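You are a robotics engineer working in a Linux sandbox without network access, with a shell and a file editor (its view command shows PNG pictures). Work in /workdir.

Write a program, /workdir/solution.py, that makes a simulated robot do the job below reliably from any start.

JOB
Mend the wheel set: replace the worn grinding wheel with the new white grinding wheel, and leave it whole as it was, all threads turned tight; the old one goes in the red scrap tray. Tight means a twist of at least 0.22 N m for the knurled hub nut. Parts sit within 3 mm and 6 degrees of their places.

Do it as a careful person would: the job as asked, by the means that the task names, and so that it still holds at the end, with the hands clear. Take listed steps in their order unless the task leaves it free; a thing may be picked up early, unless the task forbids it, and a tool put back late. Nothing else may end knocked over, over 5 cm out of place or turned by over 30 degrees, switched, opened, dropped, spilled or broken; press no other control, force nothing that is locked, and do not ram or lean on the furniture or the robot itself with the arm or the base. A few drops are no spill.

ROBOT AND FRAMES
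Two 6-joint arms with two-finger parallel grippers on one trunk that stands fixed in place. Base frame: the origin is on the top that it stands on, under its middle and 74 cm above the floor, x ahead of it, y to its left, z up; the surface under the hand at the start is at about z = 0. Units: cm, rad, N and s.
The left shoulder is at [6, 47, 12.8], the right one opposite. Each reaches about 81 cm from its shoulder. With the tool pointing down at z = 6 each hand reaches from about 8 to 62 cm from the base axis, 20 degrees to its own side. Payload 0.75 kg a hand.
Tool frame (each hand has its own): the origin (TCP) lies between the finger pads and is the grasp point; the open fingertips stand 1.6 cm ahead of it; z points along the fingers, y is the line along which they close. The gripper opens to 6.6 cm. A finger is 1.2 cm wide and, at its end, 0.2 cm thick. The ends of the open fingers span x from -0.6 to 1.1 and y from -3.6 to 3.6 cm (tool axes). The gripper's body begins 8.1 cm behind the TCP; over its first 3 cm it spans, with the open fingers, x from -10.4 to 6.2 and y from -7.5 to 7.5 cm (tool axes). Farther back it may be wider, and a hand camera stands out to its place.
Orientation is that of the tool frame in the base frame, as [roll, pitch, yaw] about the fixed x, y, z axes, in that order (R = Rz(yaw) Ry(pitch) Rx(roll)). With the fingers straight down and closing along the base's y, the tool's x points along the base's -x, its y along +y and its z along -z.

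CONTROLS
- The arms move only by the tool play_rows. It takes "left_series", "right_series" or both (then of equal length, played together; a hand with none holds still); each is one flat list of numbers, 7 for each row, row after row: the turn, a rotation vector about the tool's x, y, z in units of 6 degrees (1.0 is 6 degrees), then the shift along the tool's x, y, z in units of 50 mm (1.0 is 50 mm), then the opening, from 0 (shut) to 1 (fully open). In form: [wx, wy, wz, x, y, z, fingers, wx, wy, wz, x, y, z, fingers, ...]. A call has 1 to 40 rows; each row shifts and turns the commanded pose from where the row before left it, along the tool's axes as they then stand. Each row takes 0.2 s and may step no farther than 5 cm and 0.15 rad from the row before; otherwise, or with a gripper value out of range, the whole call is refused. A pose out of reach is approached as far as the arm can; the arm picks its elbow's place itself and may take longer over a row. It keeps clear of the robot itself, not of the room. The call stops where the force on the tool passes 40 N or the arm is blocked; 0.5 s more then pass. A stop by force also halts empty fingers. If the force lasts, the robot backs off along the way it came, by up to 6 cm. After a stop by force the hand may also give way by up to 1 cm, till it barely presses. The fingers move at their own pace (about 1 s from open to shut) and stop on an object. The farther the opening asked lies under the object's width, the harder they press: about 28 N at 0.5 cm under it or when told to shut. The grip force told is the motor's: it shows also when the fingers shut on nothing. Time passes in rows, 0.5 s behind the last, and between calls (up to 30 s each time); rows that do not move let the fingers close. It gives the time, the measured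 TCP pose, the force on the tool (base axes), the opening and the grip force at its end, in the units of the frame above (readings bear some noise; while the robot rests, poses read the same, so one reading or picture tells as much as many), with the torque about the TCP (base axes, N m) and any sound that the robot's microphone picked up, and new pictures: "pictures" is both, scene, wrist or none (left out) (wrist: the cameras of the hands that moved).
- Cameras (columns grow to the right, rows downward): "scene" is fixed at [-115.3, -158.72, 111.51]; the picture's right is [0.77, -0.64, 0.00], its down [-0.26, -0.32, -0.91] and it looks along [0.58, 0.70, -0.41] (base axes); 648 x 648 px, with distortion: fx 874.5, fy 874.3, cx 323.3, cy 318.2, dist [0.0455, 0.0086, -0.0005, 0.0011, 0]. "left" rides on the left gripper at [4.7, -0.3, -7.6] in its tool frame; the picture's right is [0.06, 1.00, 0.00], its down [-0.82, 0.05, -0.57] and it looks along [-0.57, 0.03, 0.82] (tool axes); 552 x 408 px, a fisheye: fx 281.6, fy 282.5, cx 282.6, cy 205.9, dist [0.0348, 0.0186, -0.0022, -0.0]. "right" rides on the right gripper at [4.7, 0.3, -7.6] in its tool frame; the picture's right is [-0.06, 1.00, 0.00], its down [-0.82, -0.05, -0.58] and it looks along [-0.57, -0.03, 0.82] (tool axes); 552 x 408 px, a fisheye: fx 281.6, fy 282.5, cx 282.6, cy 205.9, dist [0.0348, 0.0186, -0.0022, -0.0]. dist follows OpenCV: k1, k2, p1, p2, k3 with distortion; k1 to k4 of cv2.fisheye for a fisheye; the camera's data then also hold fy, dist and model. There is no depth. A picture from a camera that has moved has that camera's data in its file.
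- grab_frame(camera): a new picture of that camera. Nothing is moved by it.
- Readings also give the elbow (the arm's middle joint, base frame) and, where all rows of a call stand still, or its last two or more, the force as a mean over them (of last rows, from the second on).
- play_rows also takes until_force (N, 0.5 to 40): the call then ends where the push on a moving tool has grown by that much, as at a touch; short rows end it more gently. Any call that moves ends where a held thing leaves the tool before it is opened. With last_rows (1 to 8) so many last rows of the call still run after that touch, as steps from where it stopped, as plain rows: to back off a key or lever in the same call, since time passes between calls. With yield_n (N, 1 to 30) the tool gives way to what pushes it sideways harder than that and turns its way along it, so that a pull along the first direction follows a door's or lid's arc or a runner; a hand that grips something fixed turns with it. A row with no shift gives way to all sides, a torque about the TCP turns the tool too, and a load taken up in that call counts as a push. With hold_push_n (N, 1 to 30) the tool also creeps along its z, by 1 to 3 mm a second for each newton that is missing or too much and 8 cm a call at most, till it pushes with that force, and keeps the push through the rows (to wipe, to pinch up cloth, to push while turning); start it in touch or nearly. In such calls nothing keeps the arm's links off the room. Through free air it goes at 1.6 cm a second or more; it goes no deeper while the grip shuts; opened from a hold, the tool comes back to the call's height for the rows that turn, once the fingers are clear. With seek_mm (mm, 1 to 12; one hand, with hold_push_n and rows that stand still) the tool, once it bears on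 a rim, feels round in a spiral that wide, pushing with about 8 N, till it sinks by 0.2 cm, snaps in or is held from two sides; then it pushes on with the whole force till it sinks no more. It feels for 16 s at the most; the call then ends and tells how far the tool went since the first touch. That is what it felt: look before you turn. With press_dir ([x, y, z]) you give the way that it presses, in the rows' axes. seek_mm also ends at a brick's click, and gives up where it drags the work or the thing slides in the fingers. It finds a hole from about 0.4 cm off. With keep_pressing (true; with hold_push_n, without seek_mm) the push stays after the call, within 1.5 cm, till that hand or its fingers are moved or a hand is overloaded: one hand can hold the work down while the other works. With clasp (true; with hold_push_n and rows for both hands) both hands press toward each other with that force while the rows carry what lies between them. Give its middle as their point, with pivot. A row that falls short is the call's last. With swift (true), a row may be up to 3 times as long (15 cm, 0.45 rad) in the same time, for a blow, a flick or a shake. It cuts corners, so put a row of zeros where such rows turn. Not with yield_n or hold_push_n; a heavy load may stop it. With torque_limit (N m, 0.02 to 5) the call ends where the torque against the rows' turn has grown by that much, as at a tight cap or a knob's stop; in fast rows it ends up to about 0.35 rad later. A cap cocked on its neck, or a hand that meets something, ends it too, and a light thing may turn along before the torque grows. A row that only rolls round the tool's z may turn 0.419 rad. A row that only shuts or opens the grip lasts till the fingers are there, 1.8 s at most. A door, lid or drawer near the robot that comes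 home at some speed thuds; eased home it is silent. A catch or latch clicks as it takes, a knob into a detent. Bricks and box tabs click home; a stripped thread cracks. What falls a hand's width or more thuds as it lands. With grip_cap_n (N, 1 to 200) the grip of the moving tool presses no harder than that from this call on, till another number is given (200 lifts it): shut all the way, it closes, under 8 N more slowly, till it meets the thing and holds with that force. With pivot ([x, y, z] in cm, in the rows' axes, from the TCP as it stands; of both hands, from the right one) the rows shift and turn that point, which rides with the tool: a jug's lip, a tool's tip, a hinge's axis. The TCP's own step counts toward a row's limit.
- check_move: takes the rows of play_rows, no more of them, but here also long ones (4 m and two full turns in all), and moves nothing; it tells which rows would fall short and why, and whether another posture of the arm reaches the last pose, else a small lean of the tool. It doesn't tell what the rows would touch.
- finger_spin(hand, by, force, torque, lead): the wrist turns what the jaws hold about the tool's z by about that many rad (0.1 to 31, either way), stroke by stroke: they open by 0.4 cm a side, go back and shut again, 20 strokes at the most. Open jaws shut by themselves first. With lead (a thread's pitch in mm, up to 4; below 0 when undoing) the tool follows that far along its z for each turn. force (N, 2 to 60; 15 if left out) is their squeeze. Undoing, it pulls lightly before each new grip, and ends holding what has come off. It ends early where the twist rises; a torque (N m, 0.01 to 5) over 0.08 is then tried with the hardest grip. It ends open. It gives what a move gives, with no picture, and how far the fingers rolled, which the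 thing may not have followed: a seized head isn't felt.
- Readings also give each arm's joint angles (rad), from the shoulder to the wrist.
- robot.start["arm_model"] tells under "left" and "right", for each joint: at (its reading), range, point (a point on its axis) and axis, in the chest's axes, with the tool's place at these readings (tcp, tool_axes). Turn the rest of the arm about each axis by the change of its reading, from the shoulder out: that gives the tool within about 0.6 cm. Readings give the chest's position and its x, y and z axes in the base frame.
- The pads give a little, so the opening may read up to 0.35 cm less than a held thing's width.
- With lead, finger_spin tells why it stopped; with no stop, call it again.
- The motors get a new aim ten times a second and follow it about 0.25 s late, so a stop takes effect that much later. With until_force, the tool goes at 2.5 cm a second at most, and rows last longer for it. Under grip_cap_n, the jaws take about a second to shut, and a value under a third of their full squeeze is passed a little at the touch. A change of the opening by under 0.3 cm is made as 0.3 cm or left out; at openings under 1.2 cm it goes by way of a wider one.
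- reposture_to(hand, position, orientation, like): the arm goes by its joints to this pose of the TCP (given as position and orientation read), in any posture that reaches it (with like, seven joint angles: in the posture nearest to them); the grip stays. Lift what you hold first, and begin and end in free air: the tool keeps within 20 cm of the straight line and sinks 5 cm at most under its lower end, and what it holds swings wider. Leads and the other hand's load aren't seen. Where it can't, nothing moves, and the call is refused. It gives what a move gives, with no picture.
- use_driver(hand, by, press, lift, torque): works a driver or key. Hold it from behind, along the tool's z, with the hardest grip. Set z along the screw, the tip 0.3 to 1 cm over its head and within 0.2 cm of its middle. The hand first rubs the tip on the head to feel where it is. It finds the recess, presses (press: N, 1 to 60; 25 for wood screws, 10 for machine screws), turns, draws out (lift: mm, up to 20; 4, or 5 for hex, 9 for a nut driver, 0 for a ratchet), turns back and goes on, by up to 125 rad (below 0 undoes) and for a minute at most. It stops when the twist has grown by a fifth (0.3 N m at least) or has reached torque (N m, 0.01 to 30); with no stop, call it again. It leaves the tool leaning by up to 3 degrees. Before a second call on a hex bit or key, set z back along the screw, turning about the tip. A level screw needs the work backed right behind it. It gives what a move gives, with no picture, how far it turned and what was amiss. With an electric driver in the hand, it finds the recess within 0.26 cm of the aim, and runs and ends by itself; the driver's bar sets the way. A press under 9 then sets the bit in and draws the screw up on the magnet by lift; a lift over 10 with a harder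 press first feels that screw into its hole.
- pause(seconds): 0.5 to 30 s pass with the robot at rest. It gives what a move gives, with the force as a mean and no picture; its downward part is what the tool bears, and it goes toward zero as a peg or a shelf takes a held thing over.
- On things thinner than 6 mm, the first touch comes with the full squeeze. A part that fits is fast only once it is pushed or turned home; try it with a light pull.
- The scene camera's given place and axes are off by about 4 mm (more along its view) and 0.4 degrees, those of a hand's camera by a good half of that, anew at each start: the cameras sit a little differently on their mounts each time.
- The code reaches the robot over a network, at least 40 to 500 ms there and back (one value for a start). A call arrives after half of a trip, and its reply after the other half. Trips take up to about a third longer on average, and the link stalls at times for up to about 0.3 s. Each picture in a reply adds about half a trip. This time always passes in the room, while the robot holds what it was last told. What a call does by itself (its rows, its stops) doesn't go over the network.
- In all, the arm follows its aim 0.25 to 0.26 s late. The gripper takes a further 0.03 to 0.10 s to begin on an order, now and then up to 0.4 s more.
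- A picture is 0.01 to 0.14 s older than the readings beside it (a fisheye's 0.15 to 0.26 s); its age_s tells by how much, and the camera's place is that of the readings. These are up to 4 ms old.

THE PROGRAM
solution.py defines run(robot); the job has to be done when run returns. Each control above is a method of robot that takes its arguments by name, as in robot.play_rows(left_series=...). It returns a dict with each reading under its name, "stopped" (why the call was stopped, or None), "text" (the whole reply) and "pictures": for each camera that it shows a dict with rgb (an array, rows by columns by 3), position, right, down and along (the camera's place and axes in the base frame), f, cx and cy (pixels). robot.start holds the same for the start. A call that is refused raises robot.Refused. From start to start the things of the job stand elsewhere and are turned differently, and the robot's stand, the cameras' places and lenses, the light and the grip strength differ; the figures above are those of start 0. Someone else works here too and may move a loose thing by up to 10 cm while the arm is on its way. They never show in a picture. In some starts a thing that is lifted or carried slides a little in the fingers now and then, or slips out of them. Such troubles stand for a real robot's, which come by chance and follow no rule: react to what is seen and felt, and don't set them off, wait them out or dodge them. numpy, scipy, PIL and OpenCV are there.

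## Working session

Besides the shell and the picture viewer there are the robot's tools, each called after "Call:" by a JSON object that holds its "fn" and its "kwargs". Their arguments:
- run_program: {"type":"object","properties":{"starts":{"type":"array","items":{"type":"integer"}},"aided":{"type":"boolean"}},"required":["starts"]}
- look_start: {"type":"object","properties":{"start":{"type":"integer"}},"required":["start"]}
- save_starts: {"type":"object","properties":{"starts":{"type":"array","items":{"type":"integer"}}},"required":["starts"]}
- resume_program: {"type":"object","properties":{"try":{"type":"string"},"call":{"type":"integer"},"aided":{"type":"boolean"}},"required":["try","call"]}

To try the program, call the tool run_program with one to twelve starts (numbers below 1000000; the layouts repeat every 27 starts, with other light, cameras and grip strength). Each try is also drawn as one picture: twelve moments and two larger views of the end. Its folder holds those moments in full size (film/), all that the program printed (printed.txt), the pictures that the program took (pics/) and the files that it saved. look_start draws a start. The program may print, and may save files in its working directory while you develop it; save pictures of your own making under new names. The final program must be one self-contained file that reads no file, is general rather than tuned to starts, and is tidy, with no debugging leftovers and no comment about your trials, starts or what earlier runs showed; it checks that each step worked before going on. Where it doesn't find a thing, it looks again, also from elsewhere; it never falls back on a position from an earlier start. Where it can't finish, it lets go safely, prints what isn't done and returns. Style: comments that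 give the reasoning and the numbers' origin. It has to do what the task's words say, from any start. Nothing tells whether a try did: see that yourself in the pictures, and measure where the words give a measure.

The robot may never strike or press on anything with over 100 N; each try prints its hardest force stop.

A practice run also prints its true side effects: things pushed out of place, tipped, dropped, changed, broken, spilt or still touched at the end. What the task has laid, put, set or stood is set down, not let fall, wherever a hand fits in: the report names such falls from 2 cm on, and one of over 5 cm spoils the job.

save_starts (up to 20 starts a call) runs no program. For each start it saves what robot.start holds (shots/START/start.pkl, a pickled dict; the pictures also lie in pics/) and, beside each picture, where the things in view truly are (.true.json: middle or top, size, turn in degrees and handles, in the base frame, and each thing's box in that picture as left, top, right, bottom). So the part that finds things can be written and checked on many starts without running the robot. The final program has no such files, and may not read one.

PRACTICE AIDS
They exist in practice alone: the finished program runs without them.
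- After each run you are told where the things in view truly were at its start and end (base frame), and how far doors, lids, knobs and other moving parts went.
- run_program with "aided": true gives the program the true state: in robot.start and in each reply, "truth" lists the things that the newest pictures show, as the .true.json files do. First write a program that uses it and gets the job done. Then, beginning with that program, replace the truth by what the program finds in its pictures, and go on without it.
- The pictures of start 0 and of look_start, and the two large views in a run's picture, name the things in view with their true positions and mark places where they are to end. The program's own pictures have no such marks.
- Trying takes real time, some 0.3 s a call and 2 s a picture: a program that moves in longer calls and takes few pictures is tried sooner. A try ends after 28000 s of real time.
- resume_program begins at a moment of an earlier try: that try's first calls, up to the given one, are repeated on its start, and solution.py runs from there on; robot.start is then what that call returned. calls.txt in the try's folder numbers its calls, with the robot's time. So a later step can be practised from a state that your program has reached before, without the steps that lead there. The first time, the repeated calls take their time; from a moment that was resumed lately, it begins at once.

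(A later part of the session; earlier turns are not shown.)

```bash
cd /workdir; ls runs | tail -8; for s in 1 6 9 19; do echo "=== $s"; tail -30 runs/027_start$s/log.txt; done
```

```text
025_start4
025_start6
025_start7
026_start9
027_start1
027_start19
027_start6
027_start9
=== 1
#99 234s CRASH Traceback (most recent call last):
  File "solution.py", line 1922, in run
    try: stage()
         ~~~~~^^
  File "solution.py", line 1766, in work
    self.bring(self.room.named(name)[0], where)
    ~~~~~~~~~~^^^^^^^^^^^^^^^^^^^^^^^^^^^^^^^^^
  File "solution.py", line 1867, in g
    r=f(s,*a,**k)
  File "solution.py", line 1745, in bring
    return self.set_down(*goal)
           ~~~~~~~~~~~~~^^^^^^^
  File "solution.py", line 1606, in set_down
    way, views = self.carry(on, place)
                 ~~~~~~~~~~^^^^^^^^^^^
  File "solution.py", line 1560, in carry
    self.measure_grip(way, views)
    ~~~~~~~~~~~~~~~~~^^^^^^^^^^^^
  File "solution.py", line 1868, in g
    if after: after(s,r,*a,**k)
              ~~~~~^^^^^^^^^^^^
  File "solution.py", line 1895, in <lambda>
    wrapm(Handler,'measure_grip',after=lambda s,r,w,views:(log('  grip',w.arm.in_hand[0],np.degrees(w.arm.in_hand[1][:,2]),vs(w.part),'slack',views[0].slack[:3]),shot('grip '+w.part.name,views,s.room.things)))
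                                                                                                                           ~~^^^^^^^^
  File "solution.py", line 1878, in vs
    return '%s %s err %s tilt %.1f/%s true %s'%(thing.name,thing.p,c-t['centre'],tilt_of(thing),t.get('tilt'),t['centre'])
                                                                                 ^^^^^^^
NameError: name 'tilt_of' is not defined

#99 234s END [('nut', 'aside'), ('collar', 'aside'), ('flange', 'aside'), ('pink wheel', 'rest'), ('spacer', 'aside'), ('worn wheel', 'tray'), ('white wheel', 'hub'), ('spacer', 'hub'), ('pink wheel', 'hub'), ('flange', 'hub'), ('collar', 'hub'), ('nut', 'hub')] cpu 42.137194556 wall 189.1592230796814
=== 6
#97 196s CRASH Traceback (most recent call last):
  File "solution.py", line 1922, in run
    try: stage()
         ~~~~~^^
  File "solution.py", line 1766, in work
    self.bring(self.room.named(name)[0], where)
    ~~~~~~~~~~^^^^^^^^^^^^^^^^^^^^^^^^^^^^^^^^^
  File "solution.py", line 1867, in g
    r=f(s,*a,**k)
  File "solution.py", line 1745, in bring
    return self.set_down(*goal)
           ~~~~~~~~~~~~~^^^^^^^
  File "solution.py", line 1606, in set_down
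    way, views = self.carry(on, place)
                 ~~~~~~~~~~^^^^^^^^^^^
  File "solution.py", line 1560, in carry
    self.measure_grip(way, views)
    ~~~~~~~~~~~~~~~~~^^^^^^^^^^^^
  File "solution.py", line 1868, in g
    if after: after(s,r,*a,**k)
              ~~~~~^^^^^^^^^^^^
  File "solution.py", line 1895, in <lambda>
    wrapm(Handler,'measure_grip',after=lambda s,r,w,views:(log('  grip',w.arm.in_hand[0],np.degrees(w.arm.in_hand[1][:,2]),vs(w.part),'slack',views[0].slack[:3]),shot('grip '+w.part.name,views,s.room.things)))
                                                                                                                           ~~^^^^^^^^
  File "solution.py", line 1878, in vs
    return '%s %s err %s tilt %.1f/%s true %s'%(thing.name,thing.p,c-t['centre'],tilt_of(thing),t.get('tilt'),t['centre'])
                                                                                 ^^^^^^^
NameError: name 'tilt_of' is not defined

#97 196s END [('nut', 'aside'), ('collar', 'aside'), ('flange', 'aside'), ('pink wheel', 'rest'), ('spacer', 'aside'), ('worn wheel', 'tray'), ('white wheel', 'hub'), ('spacer', 'hub'), ('pink wheel', 'hub'), ('flange', 'hub'), ('collar', 'hub'), ('nut', 'hub')] cpu 38.382364098 wall 170.48318028450012
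=== 9
#100 212s CRASH Traceback (most recent call last):
  File "solution.py", line 1922, in run
    try: stage()
         ~~~~~^^
  File "solution.py", line 1766, in work
    self.bring(self.room.named(name)[0], where)
    ~~~~~~~~~~^^^^^^^^^^^^^^^^^^^^^^^^^^^^^^^^^
  File "solution.py", line 1867, in g
    r=f(s,*a,**k)
  File "solution.py", line 1745, in bring
    return self.set_down(*goal)
           ~~~~~~~~~~~~~^^^^^^^
  File "solution.py", line 1606, in set_down
    way, views = self.carry(on, place)
                 ~~~~~~~~~~^^^^^^^^^^^
  File "solution.py", line 1560, in carry
    self.measure_grip(way, views)
    ~~~~~~~~~~~~~~~~~^^^^^^^^^^^^
  File "solution.py", line 1868, in g
    if after: after(s,r,*a,**k)
              ~~~~~^^^^^^^^^^^^
  File "solution.py", line 1895, in <lambda>
    wrapm(Handler,'measure_grip',after=lambda s,r,w,views:(log('  grip',w.arm.in_hand[0],np.degrees(w.arm.in_hand[1][:,2]),vs(w.part),'slack',views[0].slack[:3]),shot('grip '+w.part.name,views,s.room.things)))
                                                                                                                           ~~^^^^^^^^
  File "solution.py", line 1878, in vs
    return '%s %s err %s tilt %.1f/%s true %s'%(thing.name,thing.p,c-t['centre'],tilt_of(thing),t.get('tilt'),t['centre'])
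                                                                                 ^^^^^^^
NameError: name 'tilt_of' is not defined

#100 212s END [('nut', 'aside'), ('collar', 'aside'), ('flange', 'aside'), ('pink wheel', 'rest'), ('spacer', 'aside'), ('worn wheel', 'tray'), ('white wheel', 'hub'), ('spacer', 'hub'), ('pink wheel', 'hub'), ('flange', 'hub'), ('collar', 'hub'), ('nut', 'hub')] cpu 38.247886234 wall 179.93476128578186
=== 19
#51 100s saved s00
#51 100s PICK nut left bearing 30 roll 0 clear 2.1 [ 1.43  0.31  1.23 -0.    1.62 -1.19]
#53 133s    check_move  ['every row is in reach']
#57 140s   ease left True z 17.93 lag [-0.16  0.    0.11] gap 6.6 
#58 141s   ease left False z 17.55 lag [-0.13 -0.03  0.5 ] gap 6.6 
#59 143s PRINT Trying again, since the fingers did not get round the nut.
#60 143s CRASH Traceback (most recent call last):
  File "solution.py", line 1922, in run
    try: stage()
         ~~~~~^^
  File "solution.py", line 1766, in work
    self.bring(self.room.named(name)[0], where)
    ~~~~~~~~~~^^^^^^^^^^^^^^^^^^^^^^^^^^^^^^^^^
  File "solution.py", line 1867, in g
    r=f(s,*a,**k)
  File "solution.py", line 1750, in bring
    self.locate(part)
    ~~~~~~~~~~~^^^^^^
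  File "solution.py", line 1866, in g
    if before: before(s,*a,**k)
               ~~~~~~^^^^^^^^^^
  File "solution.py", line 1900, in <lambda>
    wrapm(Job,'locate',before=lambda s,p:(fresh(),log('LOCATE',vs(p))),after=lambda s,r,p:log('LOCATED',vs(p),p.on and p.on.name))
                                                               ~~^^^
  File "solution.py", line 1878, in vs
    return '%s %s err %s tilt %.1f/%s true %s'%(thing.name,thing.p,c-t['centre'],tilt_of(thing),t.get('tilt'),t['centre'])
                                                                                 ^^^^^^^
NameError: name 'tilt_of' is not defined

#60 143s END [('nut', 'aside'), ('collar', 'aside'), ('flange', 'aside'), ('pink wheel', 'rest'), ('spacer', 'aside'), ('worn wheel', 'tray'), ('white wheel', 'hub'), ('spacer', 'hub'), ('pink wheel', 'hub'), ('flange', 'hub'), ('collar', 'hub'), ('nut', 'hub')] cpu 40.519463245 wall 139.89583086967468
```

```bash
cd /workdir; wc -l src/*; cat src/10_geometry.py src/20_things.py src/40_arm.py
```

```text
  201 src/10_geometry.py
  172 src/20_things.py
  264 src/30_vision.py
  213 src/40_arm.py
  120 src/50_room.py
  246 src/60_ways.py
  164 src/70_survey.py
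  285 src/80_handling.py
  137 src/90_job.py
 1802 total
import itertools

import numpy as np
import cv2
from scipy.spatial.transform import Rotation

UP = np.array([0.0, 0.0, 1.0])


class Trouble(Exception):
    """The job can't go on."""


class Mishap(Trouble):
    """A step went wrong in a way that is worth another attempt."""


# ---------------------------------------------------------------- geometry

def about(axis, angle):
    """Rotation matrices about a coordinate axis (0, 1, 2), for one angle or an array of them."""
    R, i, j = np.zeros(np.shape(angle) + (3, 3)), (axis + 1) % 3, (axis + 2) % 3
    R[..., axis, axis], R[..., i, i], R[..., j, j] = 1, np.cos(angle), np.cos(angle)
    R[..., j, i], R[..., i, j] = np.sin(angle), -np.sin(angle)
    return R


def from_rotvec(vector):
    return Rotation.from_rotvec(vector).as_matrix()


def to_rotvec(matrix):
    return Rotation.from_matrix(matrix).as_rotvec()


def unit(v):
    return v / (np.linalg.norm(v, axis=-1, keepdims=True) + 1e-12)


def wrap(angle):
    return (angle + np.pi) % (2 * np.pi) - np.pi


def heading(angle):
    return np.array([np.cos(angle), np.sin(angle), 0.0])


def axes(z, x):
    """The frame with this z axis whose x axis is as near to `x` as can be."""
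    z = unit(np.asarray(z, float))
    x = unit(x - z * np.dot(x, z))
    return np.column_stack([x, np.cross(z, x), z])


def between(poses, step=1.5, turn=0.08):
    """Poses (position, rotation) along straight lines through the given ones, as two arrays."""
    ps, Rs = [poses[0][0]], [poses[0][1]]
    for (p0, R0), (p1, R1) in zip(poses, poses[1:]):
        w = to_rotvec(R0.T @ R1)
        n = max(1, int(np.ceil(max(np.linalg.norm(p1 - p0) / step, np.linalg.norm(w) / turn))))
        for t in np.arange(1, n + 1) / n:
            ps.append(p0 + t * (p1 - p0))
            Rs.append(R0 @ from_rotvec(t * w))
    return np.array(ps), np.array(Rs)


# ---------------------------------------------------------------- kinematics

# Link vectors in cm with all joints at zero, worked out from robot.start["arm_model"].
UPPER_ARM, FOREARM, HAND = np.array([5.95, 0.0, 30.0]), 30.0, 19.98
PINCH = 5.8  # from the TCP to the middle of a wheel held by its rim; the fingers then lap it by 3.3 cm

# What the readings of an arm get wrong, with the spread expected of each figure: the zeros of
# the six joints (the wrist's make up the stated 2 to 6 degrees), the base's place and lean,
# and the hand camera's place and turn on its mount (stated as about 2 mm and 0.2 degrees).
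ERROR_SPREAD = np.r_[np.radians([0.8, 0.8, 0.8, 3, 3, 3]), [0.5] * 3, np.radians([0.6] * 2),
                     [0.25] * 3, np.radians([0.25] * 3)]


class Chain:
    """Kinematics of one arm. With `error` at zero it is the model that the readings follow."""

    def __init__(self, side, start):
        model = start["arm_model"][side]
        self.sign = np.sign(model["axis"][0][2])
        self.shoulder = np.add(model["point"][1], start["chest position"])
        self.limits = np.delete(model["range"], 2, axis=0).T
        self.error = np.zeros(len(ERROR_SPREAD))

    def base(self):
        return self.shoulder + self.error[6:9], from_rotvec(np.r_[self.error[9:11], 0.0])

    def links(self, q):
        """Orientations of the six links, then the places of shoulder, elbow, wrist and TCP."""
        q = np.asarray(q) + self.error[:6]
        shoulder, R = self.base()
        turns = []
        for j, axis in enumerate((2, 1, 1, 2, 1, 2)):
            R = R @ about(axis, q[..., j] * (self.sign if axis == 2 else 1))
            turns.append(R)
        elbow = shoulder + turns[1] @ UPPER_ARM
        wrist = elbow + FOREARM * turns[2][..., 2]
        return turns, shoulder + 0 * elbow, elbow, wrist, wrist + HAND * R[..., 2]

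    def pose(self, q):
        turns, _, _, _, tcp = self.links(q)
        return tcp, turns[5]

    def jacobian(self, q):
        """Motion of the TCP (cm) and turn of the tool (rad) per radian of each joint."""
        turns, shoulder, elbow, wrist, tcp = self.links(q)
        ax = np.stack([R[..., 1] if j in (1, 2, 4) else self.sign * R[..., 2]
                       for j, R in enumerate(turns)], -2)
        at = np.stack([shoulder, shoulder, elbow, wrist, wrist, wrist], -2)
        return np.cross(ax, tcp[..., None, :] - at), ax

    def torques(self, q, weight):
        """The torques (N m) on the joints from the arm's own weight, and from a wheel's in the fingers."""
        turns, (shift, turn) = self.links(q)[0], self.jacobian(q)
        # Mass times lever (kg m) of all that a joint carries; estimates that only have to fit the sag.
        hand = 0.08 * turns[5][..., 2]
        fore = hand + 0.45 * turns[2][..., 2]
        upper = fore + turns[1] @ [0.15, 0, 0.75]
        own = (np.cross(np.stack([upper, upper, fore, hand, hand, hand], -2), -9.81 * UP) * turn).sum(-1)
        return own, -weight / 100 * (shift + np.cross(turn, PINCH * turns[5][..., None, :, 2]))[..., 2]

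    def solve(self, p, R, bend):
        """Elbow-up joint angles for poses, the wrist bent to the side `bend` (+1 or -1).

        NaN where out of reach; the limits are left to `margin`."""
        shoulder, lean = self.base()
        R = lean.T @ R
        d = (p - shoulder) @ lean - HAND * R[..., 2]
        upper, span = np.linalg.norm(UPPER_ARM), np.linalg.norm(d, axis=-1)
        span = np.where((span < upper + FOREARM - 0.1) & (span > 5), span, np.nan)
        yaw = np.arctan2(d[..., 1], d[..., 0])
        line = np.arctan2(np.hypot(d[..., 0], d[..., 1]), d[..., 2])
        lift = (line - np.arccos((upper ** 2 + span ** 2 - FOREARM ** 2) / (2 * upper * span))
                - np.arctan2(UPPER_ARM[0], UPPER_ARM[2]))
        fore = line + np.arccos((FOREARM ** 2 + span ** 2 - upper ** 2) / (2 * FOREARM * span))
        M = np.swapaxes(about(2, yaw) @ about(1, np.nan_to_num(fore)), -1, -2) @ R
        roll = np.arctan2(bend * M[..., 1, 2], bend * M[..., 0, 2])
        spin = np.arctan2(bend * M[..., 2, 1], -bend * M[..., 2, 0])
        pitch = bend * np.arccos(np.clip(M[..., 2, 2], -1, 1))
        q = np.stack([self.sign * yaw, lift, fore - lift, self.sign * roll, pitch, self.sign * spin], -1)
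        return wrap(q - self.error[:6])

    def margin(self, q):
        """How far (rad) the joints are from their ends; below zero also where there is no solution."""
        return np.nan_to_num(np.minimum(q - self.limits[0], self.limits[1] - q), nan=-1.0).min(-1)


BODY_SPHERES = 21  # so many of the hand's spheres, the last ones, are not on the fingers


def hand_spheres(gap):
    """The hand as spheres (x, y, z, radius) in the tool frame, the fingers `gap` cm apart.

    The rail and the bracket on -x have the stated spans; the fingers' taper is as the
    other hand's camera sees it."""
    finger = [(0.25, 0.2, 1.2, 0.45), (0.2, 0.7, -0.4, 0.8), (0.9, 1.2, -2.5, 1.1), (-0.9, 1.2, -2.5, 1.1),
              (2.0, 1.6, -5.0, 1.3), (-2.0, 1.6, -5.0, 1.3), (1.2, 1.6, -7.0, 1.3), (-1.2, 1.6, -7.0, 1.3)]
    spheres = [(x, s * (gap / 2 + y), z, r) for s in (-1, 1) for x, y, z, r in finger]
    spheres += [(x, y, z, 0.3) for x in (-2, 2) for y in (-7.2, -4.5, 4.5, 7.2) for z in (-8.4, -10.2)]
    spheres += [(4.5, 0, -9, 1.8), (0, 0, -12, 3), (0, 0, -16, 3.3), (-5, 0, -13, 2), (-8.3, 0, -13, 2.9)]
    return np.array(spheres)


def arm_spheres(chain, q, hand):
    """Centres (poses, spheres, 3) and radii of the spheres on the hand, upper arm and forearm."""
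    turns, shoulder, elbow, wrist, tcp = chain.links(np.atleast_2d(q))
    on_hand = tcp[:, None] + hand[:, :3] @ np.swapaxes(turns[5], 1, 2)
    on_arm = [shoulder + length * turns[1][..., 2] for length in (6, 12, 18, 24, 30)]
    on_arm += [elbow + t * (wrist - elbow) for t in np.linspace(0, 1, 6)]
    radii = [3.5, 3, 3, 3, 3, 3.6, 3.1, 3.1, 3.1, 3.1, 3.8]
    return np.concatenate([on_hand, np.stack(on_arm, 1)], 1), np.r_[hand[:, 3], radii]


def box_distance(excess):
    """Signed distance to a box or cylinder from how far a point lies beyond each of its half sizes."""
    return np.linalg.norm(np.maximum(excess, 0), axis=-1) + np.minimum(excess.max(-1), 0)


def rod_distance(P, a, b, radius):
    v = np.subtract(b, a)
    t = np.clip((P - a) @ v / (v @ v), 0, 1)
    return np.linalg.norm(P - a - t[..., None] * v, axis=-1) - radius


def sphere_gaps(P, radii, Q, other_radii):
    return (np.linalg.norm(P[:, :, None] - Q[:, None], axis=-1) - other_radii).min(2) - radii


def base_distance(P, shoulder):
    """Distance to an arm's base: its plate, its motor, the shoulder on that and the box behind it."""
    X = P - shoulder * [1, 1, 0]
    radial = np.hypot(X[..., 0], X[..., 1])
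    return np.min([box_distance(np.stack([radial - 10.5, X[..., 2] - 1.5], -1)),
                   box_distance(np.stack([radial - 6.5, X[..., 2] - 9.0], -1)),
                   box_distance(np.stack([radial - 5.5, X[..., 2] - 16.0], -1)),
                   box_distance(np.abs(X - [-14, 0, 0]) - [6.5, 5.5, 6.0])], 0)


# ---------------------------------------------------------------- the things

# Colours (RGB) of upward faces in even light; pictures are scaled so that the bench has its one.
COLOURS = {"bench": (140, 165, 195), "pink": (226, 160, 175), "label": (50, 85, 160),
           "white": (225, 224, 216), "black": (56, 57, 60), "brass": (190, 158, 70),
           "steel": (178, 180, 184), "green": (64, 138, 94), "tan": (170, 168, 158),
           "soot": (75, 75, 76), "faded": (90, 105, 135), "blue": (25, 45, 100),
           "red": (160, 38, 43), "grey": (130, 130, 128), "paper": (215, 210, 200)}


def disc(radius, foot, top, colour, bore=0.0):
    return ("disc", (radius, bore), foot, top, colour)


def block(half_x, half_y, foot, top, colour):
    return ("block", (half_x, half_y), foot, top, colour)


def wheel_shape(colour):
    """150 x 13 x 31.75 mm, as printed on the wheels' labels."""
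    return [disc(7.5, 0, 1.3, colour, 1.7), disc(3.97, 1.3, 1.31, "label", 1.7)]


# Sizes in cm as measured in pictures, each thing from the middle of its foot. The leaflet's
# block is thicker and wider than its sheet, since it is placed less exactly than the rest.
SHAPES = {
    "hub": [block(6, 6, 0, 1.05, "blue"), disc(2.4, 1.05, 5.9, "blue"), disc(2.9, 5.9, 6.9, "steel"),
            disc(1.52, 6.9, 14.9, "steel"), disc(1.3, 14.9, 16.65, "steel")],
    "worn wheel": [disc(7.5, 0, 1.3, "soot", 1.7), disc(6.85, 1.3, 1.305, "tan", 1.7),
                   disc(3.97, 1.3, 1.31, "faded", 1.7)],
    "white wheel": wheel_shape("white"), "pink wheel": wheel_shape("pink"),
    "spacer": [disc(2.9, 0, 2.5, "green", 1.7)], "flange": [disc(2.9, 0, 1.6, "steel", 1.7)],
    "collar": [disc(2.25, 0, 1.5, "brass", 1.7)], "nut": [disc(2.48, 0, 2.0, "black", 1.4)],
    "rest": [disc(4.5, 0, 0.63, "black"), disc(2.8, 0.63, 3.4, "white"), disc(1.2, 3.4, 4.3, "white")],
    "tray": [block(10, 11, 0, 3, "red")],
    "leaflet": [block(1.5, 22, 0, 32, "paper")],
    "mast foot": [disc(5.0, 0, 4.3, "grey"), disc(4.0, 4.3, 11, "blue")], "mast": [disc(3.0, 0, 52, "blue")],
}

# Height of each part's foot on the hub: the hub's shoulder plus the parts under it.
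SEATS = {"worn wheel": 6.9, "white wheel": 6.9, "spacer": 8.2, "pink wheel": 10.7, "flange": 12.0,
         "collar": 13.6, "nut": 15.15}
SPINDLE_TIP, SPINDLE_STEP = 16.65, 14.6  # under the step a bore has only 0.6 mm of play
ON_REST, IN_TRAY = 3.4, 0.4  # heights of a wheel's foot there


def circle(radius, z, count=16):
    t = np.linspace(0, 2 * np.pi, count, endpoint=False)
    return np.column_stack([radius * np.cos(t), radius * np.sin(t), z + 0 * t])


def rectangle(half_x, half_y, z):
    points = circle(1, z, 24)
    points[:, :2] *= [half_x, half_y] / np.abs(points[:, :2]).max(1, keepdims=True)
    return points


def sheet(ys, zs, x=0.0):
    return np.array([(x, y, z) for y in ys for z in zs])


def wheel_marks(colour):
    return [(circle(7.0, 1.3), colour, True), (circle(4.6, 1.3), colour, True),
            (circle(3.5, 1.3), "label", True), (circle(8.5, 0.65), colour, False)]


def ring_marks(name):
    _, (radius, bore), _, top, colour = SHAPES[name][0]
    return [(circle(0.7 * radius + 0.3 * bore, top), colour, True), (circle(0.3 * radius + 0.7 * bore, top), colour, True),
            (circle(radius + 1.0, top / 2), colour, False)]


# How a thing is recognised: groups of points on and around it that must, or must not, have a colour.
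MARKS = {
    "pink wheel": wheel_marks("pink"), "white wheel": wheel_marks("white"),
    "worn wheel": [(circle(7.2, 1.3), "soot", True), (circle(6.2, 1.3), "tan", True),
                   (circle(4.6, 1.3), "tan", True), (circle(3.4, 1.3), "faded", True)],
    **{name: ring_marks(name) for name in ("spacer", "flange", "collar", "nut")},
    "rest": [(circle(2.1, 3.4), "white", True), (circle(3.9, 0.63), "black", True),
             (circle(5.4, 0), "black", False)],
    "tray": [(rectangle(9.2, 10.2, 2.5), "red", True), (rectangle(11.3, 12.3, 1.5), "red", False)],
    "leaflet": [(sheet((-20, 20), np.arange(2, 30, 3)), "paper", True),
                (sheet(np.arange(-18, 19, 3), (1.0, 29.5)), "paper", True),
                (sheet((-22.5, 22.5), np.arange(1, 14, 2)), "paper", False),
                (sheet(np.arange(-18, 19, 3), (-0.8,), -1.3), "paper", False)],
}


class Thing:
    """A thing of known shape, its pose, and what it is `on` (None: the bench)."""

    def __init__(self, name, p, R=None, on=None):
        self.name, self.pieces, self.on = name, SHAPES[name], on
        self.p, self.R = np.array(p, float), np.eye(3) if R is None else R
        self.radius, self.height = self.pieces[0][1][0], self.pieces[0][3]
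        self.is_wheel = name.endswith("wheel")
        self.outlined = name not in ("leaflet", "mast", "mast foot")  # those shapes are only rough

    def distance(self, P):
        X = (P - self.p) @ self.R
        radial = np.hypot(X[..., 0], X[..., 1])[..., None]
        found = []
        for kind, size, foot, top, _ in self.pieces:
            across = radial - size[0] if kind == "disc" else np.abs(X[..., :2]) - size
            if self.name == "tray":  # only its walls, 0.5 cm thick, stand in the way
                across = np.abs(box_distance(across)[..., None] + 0.25) - 0.25
            along = np.abs(X[..., 2:] - (foot + top) / 2) - (top - foot) / 2
            found.append(box_distance(np.concatenate([across, along], -1)))
        return np.min(found, 0)

    def outline(self, eye, step):
        """Points on all edges that `eye` might see, and the edges' directions (own frame)."""
        eye = (eye - self.p) @ self.R
        points, tangents = [], []

        def line(a, b):
            count = int(np.linalg.norm(b - a) / step)
            points.append(a + np.outer((np.arange(count) + 0.5) / max(count, 1), b - a))
            tangents.append(np.tile(unit(b - a), (count, 1)))

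        for kind, size, foot, top, _ in self.pieces:
            for z in (top, foot) if top - foot > 0.1 else (top,):
                if kind == "block":
                    corners = np.array([(x * size[0], y * size[1], z)
                                        for x, y in ((1, 1), (1, -1), (-1, -1), (-1, 1))])
                    for i in range(4):
                        line(corners[i], corners[i - 1])
                else:
                    for radius in filter(None, size):
                        points.append(circle(radius, z, max(12, int(2 * np.pi * radius / step))))
                        tangents.append(np.cross(UP, points[-1]) / radius)
            if kind == "disc" and np.hypot(*eye[:2]) > size[0]:
                for side in (-1, 1):
                    t = np.arctan2(eye[1], eye[0]) + side * np.arccos(size[0] / np.hypot(*eye[:2]))
                    line(size[0] * heading(t) + foot * UP, size[0] * heading(t) + top * UP)
        return np.vstack(points), np.vstack(tangents)


def cast_rays(things, eye, rays):
    """For each ray: how far it goes, the colour it meets and a number for that face (0: bench)."""
    depth = np.where(rays[:, 2] < -1e-6, eye[2] / np.maximum(-rays[:, 2], 1e-6), 1e4)
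    colour = np.tile(np.array(COLOURS["bench"], float), (len(rays), 1))
    face, number = np.zeros(len(rays), int), 0
    for thing in things:
        o, d = (eye - thing.p) @ thing.R, rays @ thing.R
        d = np.where(np.abs(d) < 1e-9, 1e-9, d)
        a, b = d[:, 0] ** 2 + d[:, 1] ** 2, d[:, :2] @ o[:2]

        def through_tube(radius):
            square = b * b - a * (o[:2] @ o[:2] - radius ** 2)
            root = np.sqrt(np.maximum(square, 0))
            return (-b - root) / a, np.where(square > 0, (root - b) / a, -1e5)

        for kind, size, foot, top, name in thing.pieces:
            number += 2
            near, far = np.sort([(foot - o[2]) / d[:, 2], (top - o[2]) / d[:, 2]], axis=0)
            if kind == "disc":
                enter, leave = through_tube(size[0])
            else:
                walls = np.sort([(s * np.array(size) - o[:2]) / d[:, :2] for s in (-1, 1)], axis=0)
                enter, leave = walls[0].max(1), walls[1].min(1)
            t = np.maximum(near, enter)
            if kind == "disc" and size[1]:
                enter, out = through_tube(size[1])
                t = np.where((enter < t) & (t < out), out, t)
            hit = (t < np.minimum(far, leave)) & (t > 0) & (t < depth)
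            upright = (t > near)[hit]
            depth[hit], face[hit] = t[hit], number + upright
            colour[hit] = np.outer(np.where(upright, 0.72, 1.0), COLOURS[name])  # sides get less light
    return depth, colour, face


# ---------------------------------------------------------------- one arm

# The joints as their readings show them in free moves: how far (rad) a command has to lead before
# the joint overcomes its friction, how that grows with the joint's load (rad per N m), and how far
# the joint gives under the arm's own weight (rad per N m).
FRICTION = np.array([3.2, 8.6, 4.9, 4.3, 4.5, 3.7]) / 1000
FRICTION_BY_LOAD = np.array([0, 1.25, 0.85, 0, 0, 0]) / 1000
SOFTNESS = np.array([0, 2.7, 1.6, 9.4, 4.4, 0]) / 1000
SOFTNESS_TO_LOAD = np.array([0, 4.6, 4.3, 22, 8, 87]) / 1000  # the motors make up for part of the own weight only
FULL_GAP = 6.6


def row(pose, to, opening):
    """The row of play_rows that leads from one pose to another."""
    return np.r_[to_rotvec(pose[1].T @ to[1]) / np.radians(6), (to[0] - pose[0]) @ pose[1] / 5,
                 np.clip(opening / FULL_GAP, 0, 1)]


class Arm:
    """Moves one arm in true coordinates.

    Rows are steps of the commanded pose, so that pose is tracked in `aim`. The commands lead the
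    wanted joint angles (`goal`) by the friction (`rubbing`, -1 to 1 for each joint), by the sag
    under the arm's own weight and a `weight` between the fingers, and by a `trim` for the rest."""

    def __init__(self, robot, side):
        self.robot, self.side = robot, side
        self.as_read, self.chain = Chain(side, robot.start), Chain(side, robot.start)
        self.read(robot.start)
        p, R = self.aim = self.as_read.pose(self.q)
        picture = robot.start["pictures"][side]
        self.camera_p, self.camera_R = R.T @ (picture["position"] - p), R.T @ camera_axes(picture)
        self.opening, self.goal = self.gap, self.q.copy()
        self.rubbing, self.trim = np.zeros(6), np.zeros(6)
        self.weight = 0.0
        self.held = self.in_hand = None  # the part in the fingers, and its pose in the tool frame
        # Up in front of its own shoulder an arm is out of the other one's way.
        self.home = self.chain.solve(self.chain.shoulder + [22, 0, 19], axes(-UP, heading(np.pi)), 1)
        self.claim = None  # postures that the other arm has to leave room for
        self.gain = np.ones(3, np.float32)

    def read(self, reply):
        """Take over a reply's readings; the pose has finer digits than the joint angles."""
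        self.reply, side = reply, self.side
        q = np.delete(reply[side + "_joint angles"], 2)
        p, R = self.as_read.pose(q)
        shift, turn = self.as_read.jacobian(q)
        seen = Rotation.from_euler("xyz", reply[side + "_orientation"]).as_matrix()
        A = np.vstack([shift.T / 0.01, turn.T / 0.0005, np.eye(6) / 0.001])
        b = np.r_[(reply[side + "_position"] - p) / 0.01, to_rotvec(seen @ R.T) / 0.0005, np.zeros(6)]
        self.q = q + np.linalg.lstsq(A, b, rcond=None)[0]
        self.gap = reply[side + "_grip_width"]
        self.twist = abs(reply[side + "_moment"][2])

    @property
    def pose(self):
        return self.chain.pose(self.q)

    @property
    def bend(self):
        return 1 if self.goal[4] > 0 else -1

    @property
    def spin(self):
        """The tool's angle about its own z."""
        return self.chain.sign * self.goal[5]

    @property
    def lag(self):
        """How far the hand is from its goal."""
        return self.pose[0] - self.chain.pose(self.goal)[0]

    def spheres(self):
        """Where the arm is, or is going to be."""
        P, radii = arm_spheres(self.chain, self.q if self.claim is None else self.claim, hand_spheres(self.gap))
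        return P.reshape(1, -1, 3), np.tile(radii, len(P))

    def lost_aim(self):
        """After a stop the robot sets the commanded pose to the measured one."""
        self.aim, self.goal = self.as_read.pose(self.q), self.q.copy()
        self.rubbing, self.trim = np.zeros(6), np.zeros(6)

    def command(self, q):
        """The joint angles to ask for so that the arm, coming from its last goal, stops at q."""
        self.rubbing = np.clip(self.rubbing + (q - self.goal) / 0.003, -1, 1)
        self.goal = np.array(q)
        own, load = self.chain.torques(q, self.weight)
        friction = FRICTION + FRICTION_BY_LOAD * np.abs(own + load)
        return q + friction * self.rubbing - SOFTNESS * own - SOFTNESS_TO_LOAD * load + self.trim

    def play(self, path, openings=None):
        """Run through joint angles, a row for each. Returns why the robot stopped, or None."""
        rows = []
        for i, q in enumerate(path):
            if openings is not None:
                self.opening = openings[i]
            ps, Rs = between([self.aim, self.as_read.pose(self.command(q))], 4.5, 0.14)
            for pose in zip(ps[1:], Rs[1:]):
                rows.append(row(self.aim, pose, self.opening))
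                self.aim = pose
        for first in range(0, len(rows), 40):
            stopped = self.send(rows[first:first + 40])
            if stopped:
                return stopped
        return None

    def allows(self, path, opening):
        """Whether the robot's own guard would let the hand through these joint angles."""
        path = path[np.linspace(0, len(path) - 1, min(len(path), 40)).round().astype(int)]
        poses = [self.aim, *zip(*self.as_read.pose(path - SOFTNESS * self.chain.torques(path, 0.0)[0]))]
        rows = [row(pose, to, opening) for pose, to in zip(poses, poses[1:])]
        return "fall short" not in self.robot.check_move(**{self.side + "_series": np.ravel(rows).tolist()})["text"]

    def send(self, rows, **options):
        self.read(self.robot.play_rows(**{self.side + "_series": np.ravel(rows).tolist()}, **options))
        stopped = self.reply["stopped"] or ("out of reach" if "out of reach" in self.reply["text"] else None)
        if stopped:
            self.lost_aim()
        return stopped

    def roll(self, to, **options):
        """Turn the last joint alone, to a given spin."""
        turn = to - self.spin
        count = int(abs(turn) / 0.4) + 1
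        self.aim = self.aim[0], self.aim[1] @ about(2, turn)
        self.goal = np.r_[self.goal[:5], self.chain.sign * to]
        return self.send([[0, 0, turn / count / np.radians(6), 0, 0, 0, self.opening / FULL_GAP]] * count, **options)

    def line(self, poses, step=1.5, turn=0.08):
        """Joint angles along straight lines from the present goal through true poses."""
        ps, Rs = between([self.chain.pose(self.goal)] + list(poses), step, turn)
        path = self.chain.solve(ps[1:], Rs[1:], self.bend)
        if (self.chain.margin(path) < 0).any():
            raise Mishap(f"the {self.side} arm cannot reach a pose")
        return path

    def glide(self, *poses, step=1.5, turn=0.08):
        return self.play(self.line(poses, step, turn))

    def ease(self, *poses, step=0.4, give=0.45):
        """Move slowly where something may be in the way. Returns whether the hand got there.

        The force reading is mostly friction, so a block is told by the lag: 1.5 mm in free air,
        and 4.5 mm under a push of about 15 N."""
        start = self.chain.pose(self.goal)[0]
        stopped = self.glide(*poses, step=step, turn=0.025)
        return not stopped and self.lag @ unit(start - poses[-1][0]) < give and np.linalg.norm(self.lag) < 1.0

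    def settle(self, *poses, within=0.17):
        """In free air: go through some poses, if any, and correct what is then still lacking."""
        stopped = poses and self.glide(*poses)
        goal = self.goal.copy()
        for _ in range(3):
            miss = goal - self.q
            if stopped or np.linalg.norm(self.lag) > 2.0:
                raise Mishap(f"the {self.side} hand met something")
            if np.linalg.norm(self.lag) < within and np.abs(miss).max() < 0.1 * within:
                break
            # A joint that stopped short is asked for more. One that overshot only has its lead for
            # the friction turned round, since more than that would make it overshoot again.
            self.trim += np.where(miss * self.rubbing < 0, 0.0, 0.8 * miss)
            self.goal = self.q.copy()
            stopped = self.play([goal, goal])

    def wriggle(self, high, low, R, width):
        """Go down in a star of strokes across the way, so that a bore which rests on a step of
        the spindle passes the very middle and drops. Returns whether the hand got down."""
        stopped = self.glide((high, R), step=0.4)
        star = [(high + (low - high) * k / 10 + width * heading(2.8 * k), R) for k in range(10)]
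        return not (stopped or self.glide(*star, (low, R), step=1.2 * width)) and self.lag[2] < 0.42

    def swing(self, goal):
        """Go to joint angles by the joints, which also passes through a straight wrist.

        A long swing is made in pieces, so that the robot has no cause to choose a way of its own."""
        for count in range(1, 6):
            tcp = self.chain.pose(np.linspace(self.goal, goal, 8 * count + 1))[0]
            pieces = [tcp[8 * i:8 * i + 9] for i in range(count)]
            if all(rod_distance(P, P[0], P[-1] + 1e-6, 0).max() < 14 and P[:, 2].min() > P[[0, -1], 2].min() - 3.5
                   for P in pieces):
                break
        self.trim = np.zeros(6)
        for q in np.linspace(self.goal, goal, count + 1)[1:]:
            before = self.goal, self.rubbing
            command = self.command(q)
            p, R = self.as_read.pose(command)
            try:
                self.read(self.robot.reposture_to(
                    hand=self.side, position=p.tolist(), like=np.insert(command, 2, 0).tolist(),
                    orientation=Rotation.from_matrix(R).as_euler("xyz").tolist()))
            except self.robot.Refused:
                self.goal, self.rubbing = before
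                raise
            self.aim = p, R
            if self.reply["stopped"]:
                self.lost_aim()
                raise Mishap(f"the {self.side} arm was stopped: {self.reply['stopped']}")

    def fingers(self, opening, rows=1):
        self.rubbing = np.zeros(6)
        return self.play([self.goal] * rows, np.linspace(self.gap, opening, rows + 1)[1:])

    def rest(self):
        """Take the lead for the friction off: a joint that stands with it creeps on by that much."""
        self.rubbing = np.zeros(6)
        return self.play([self.goal] * 2)

    def look(self):
        """A picture from this hand, taken when the arm has rested for longer than the picture's age."""
        self.rest()
        return View(self.robot.grab_frame(camera=self.side)["pictures"][self.side], self)
```

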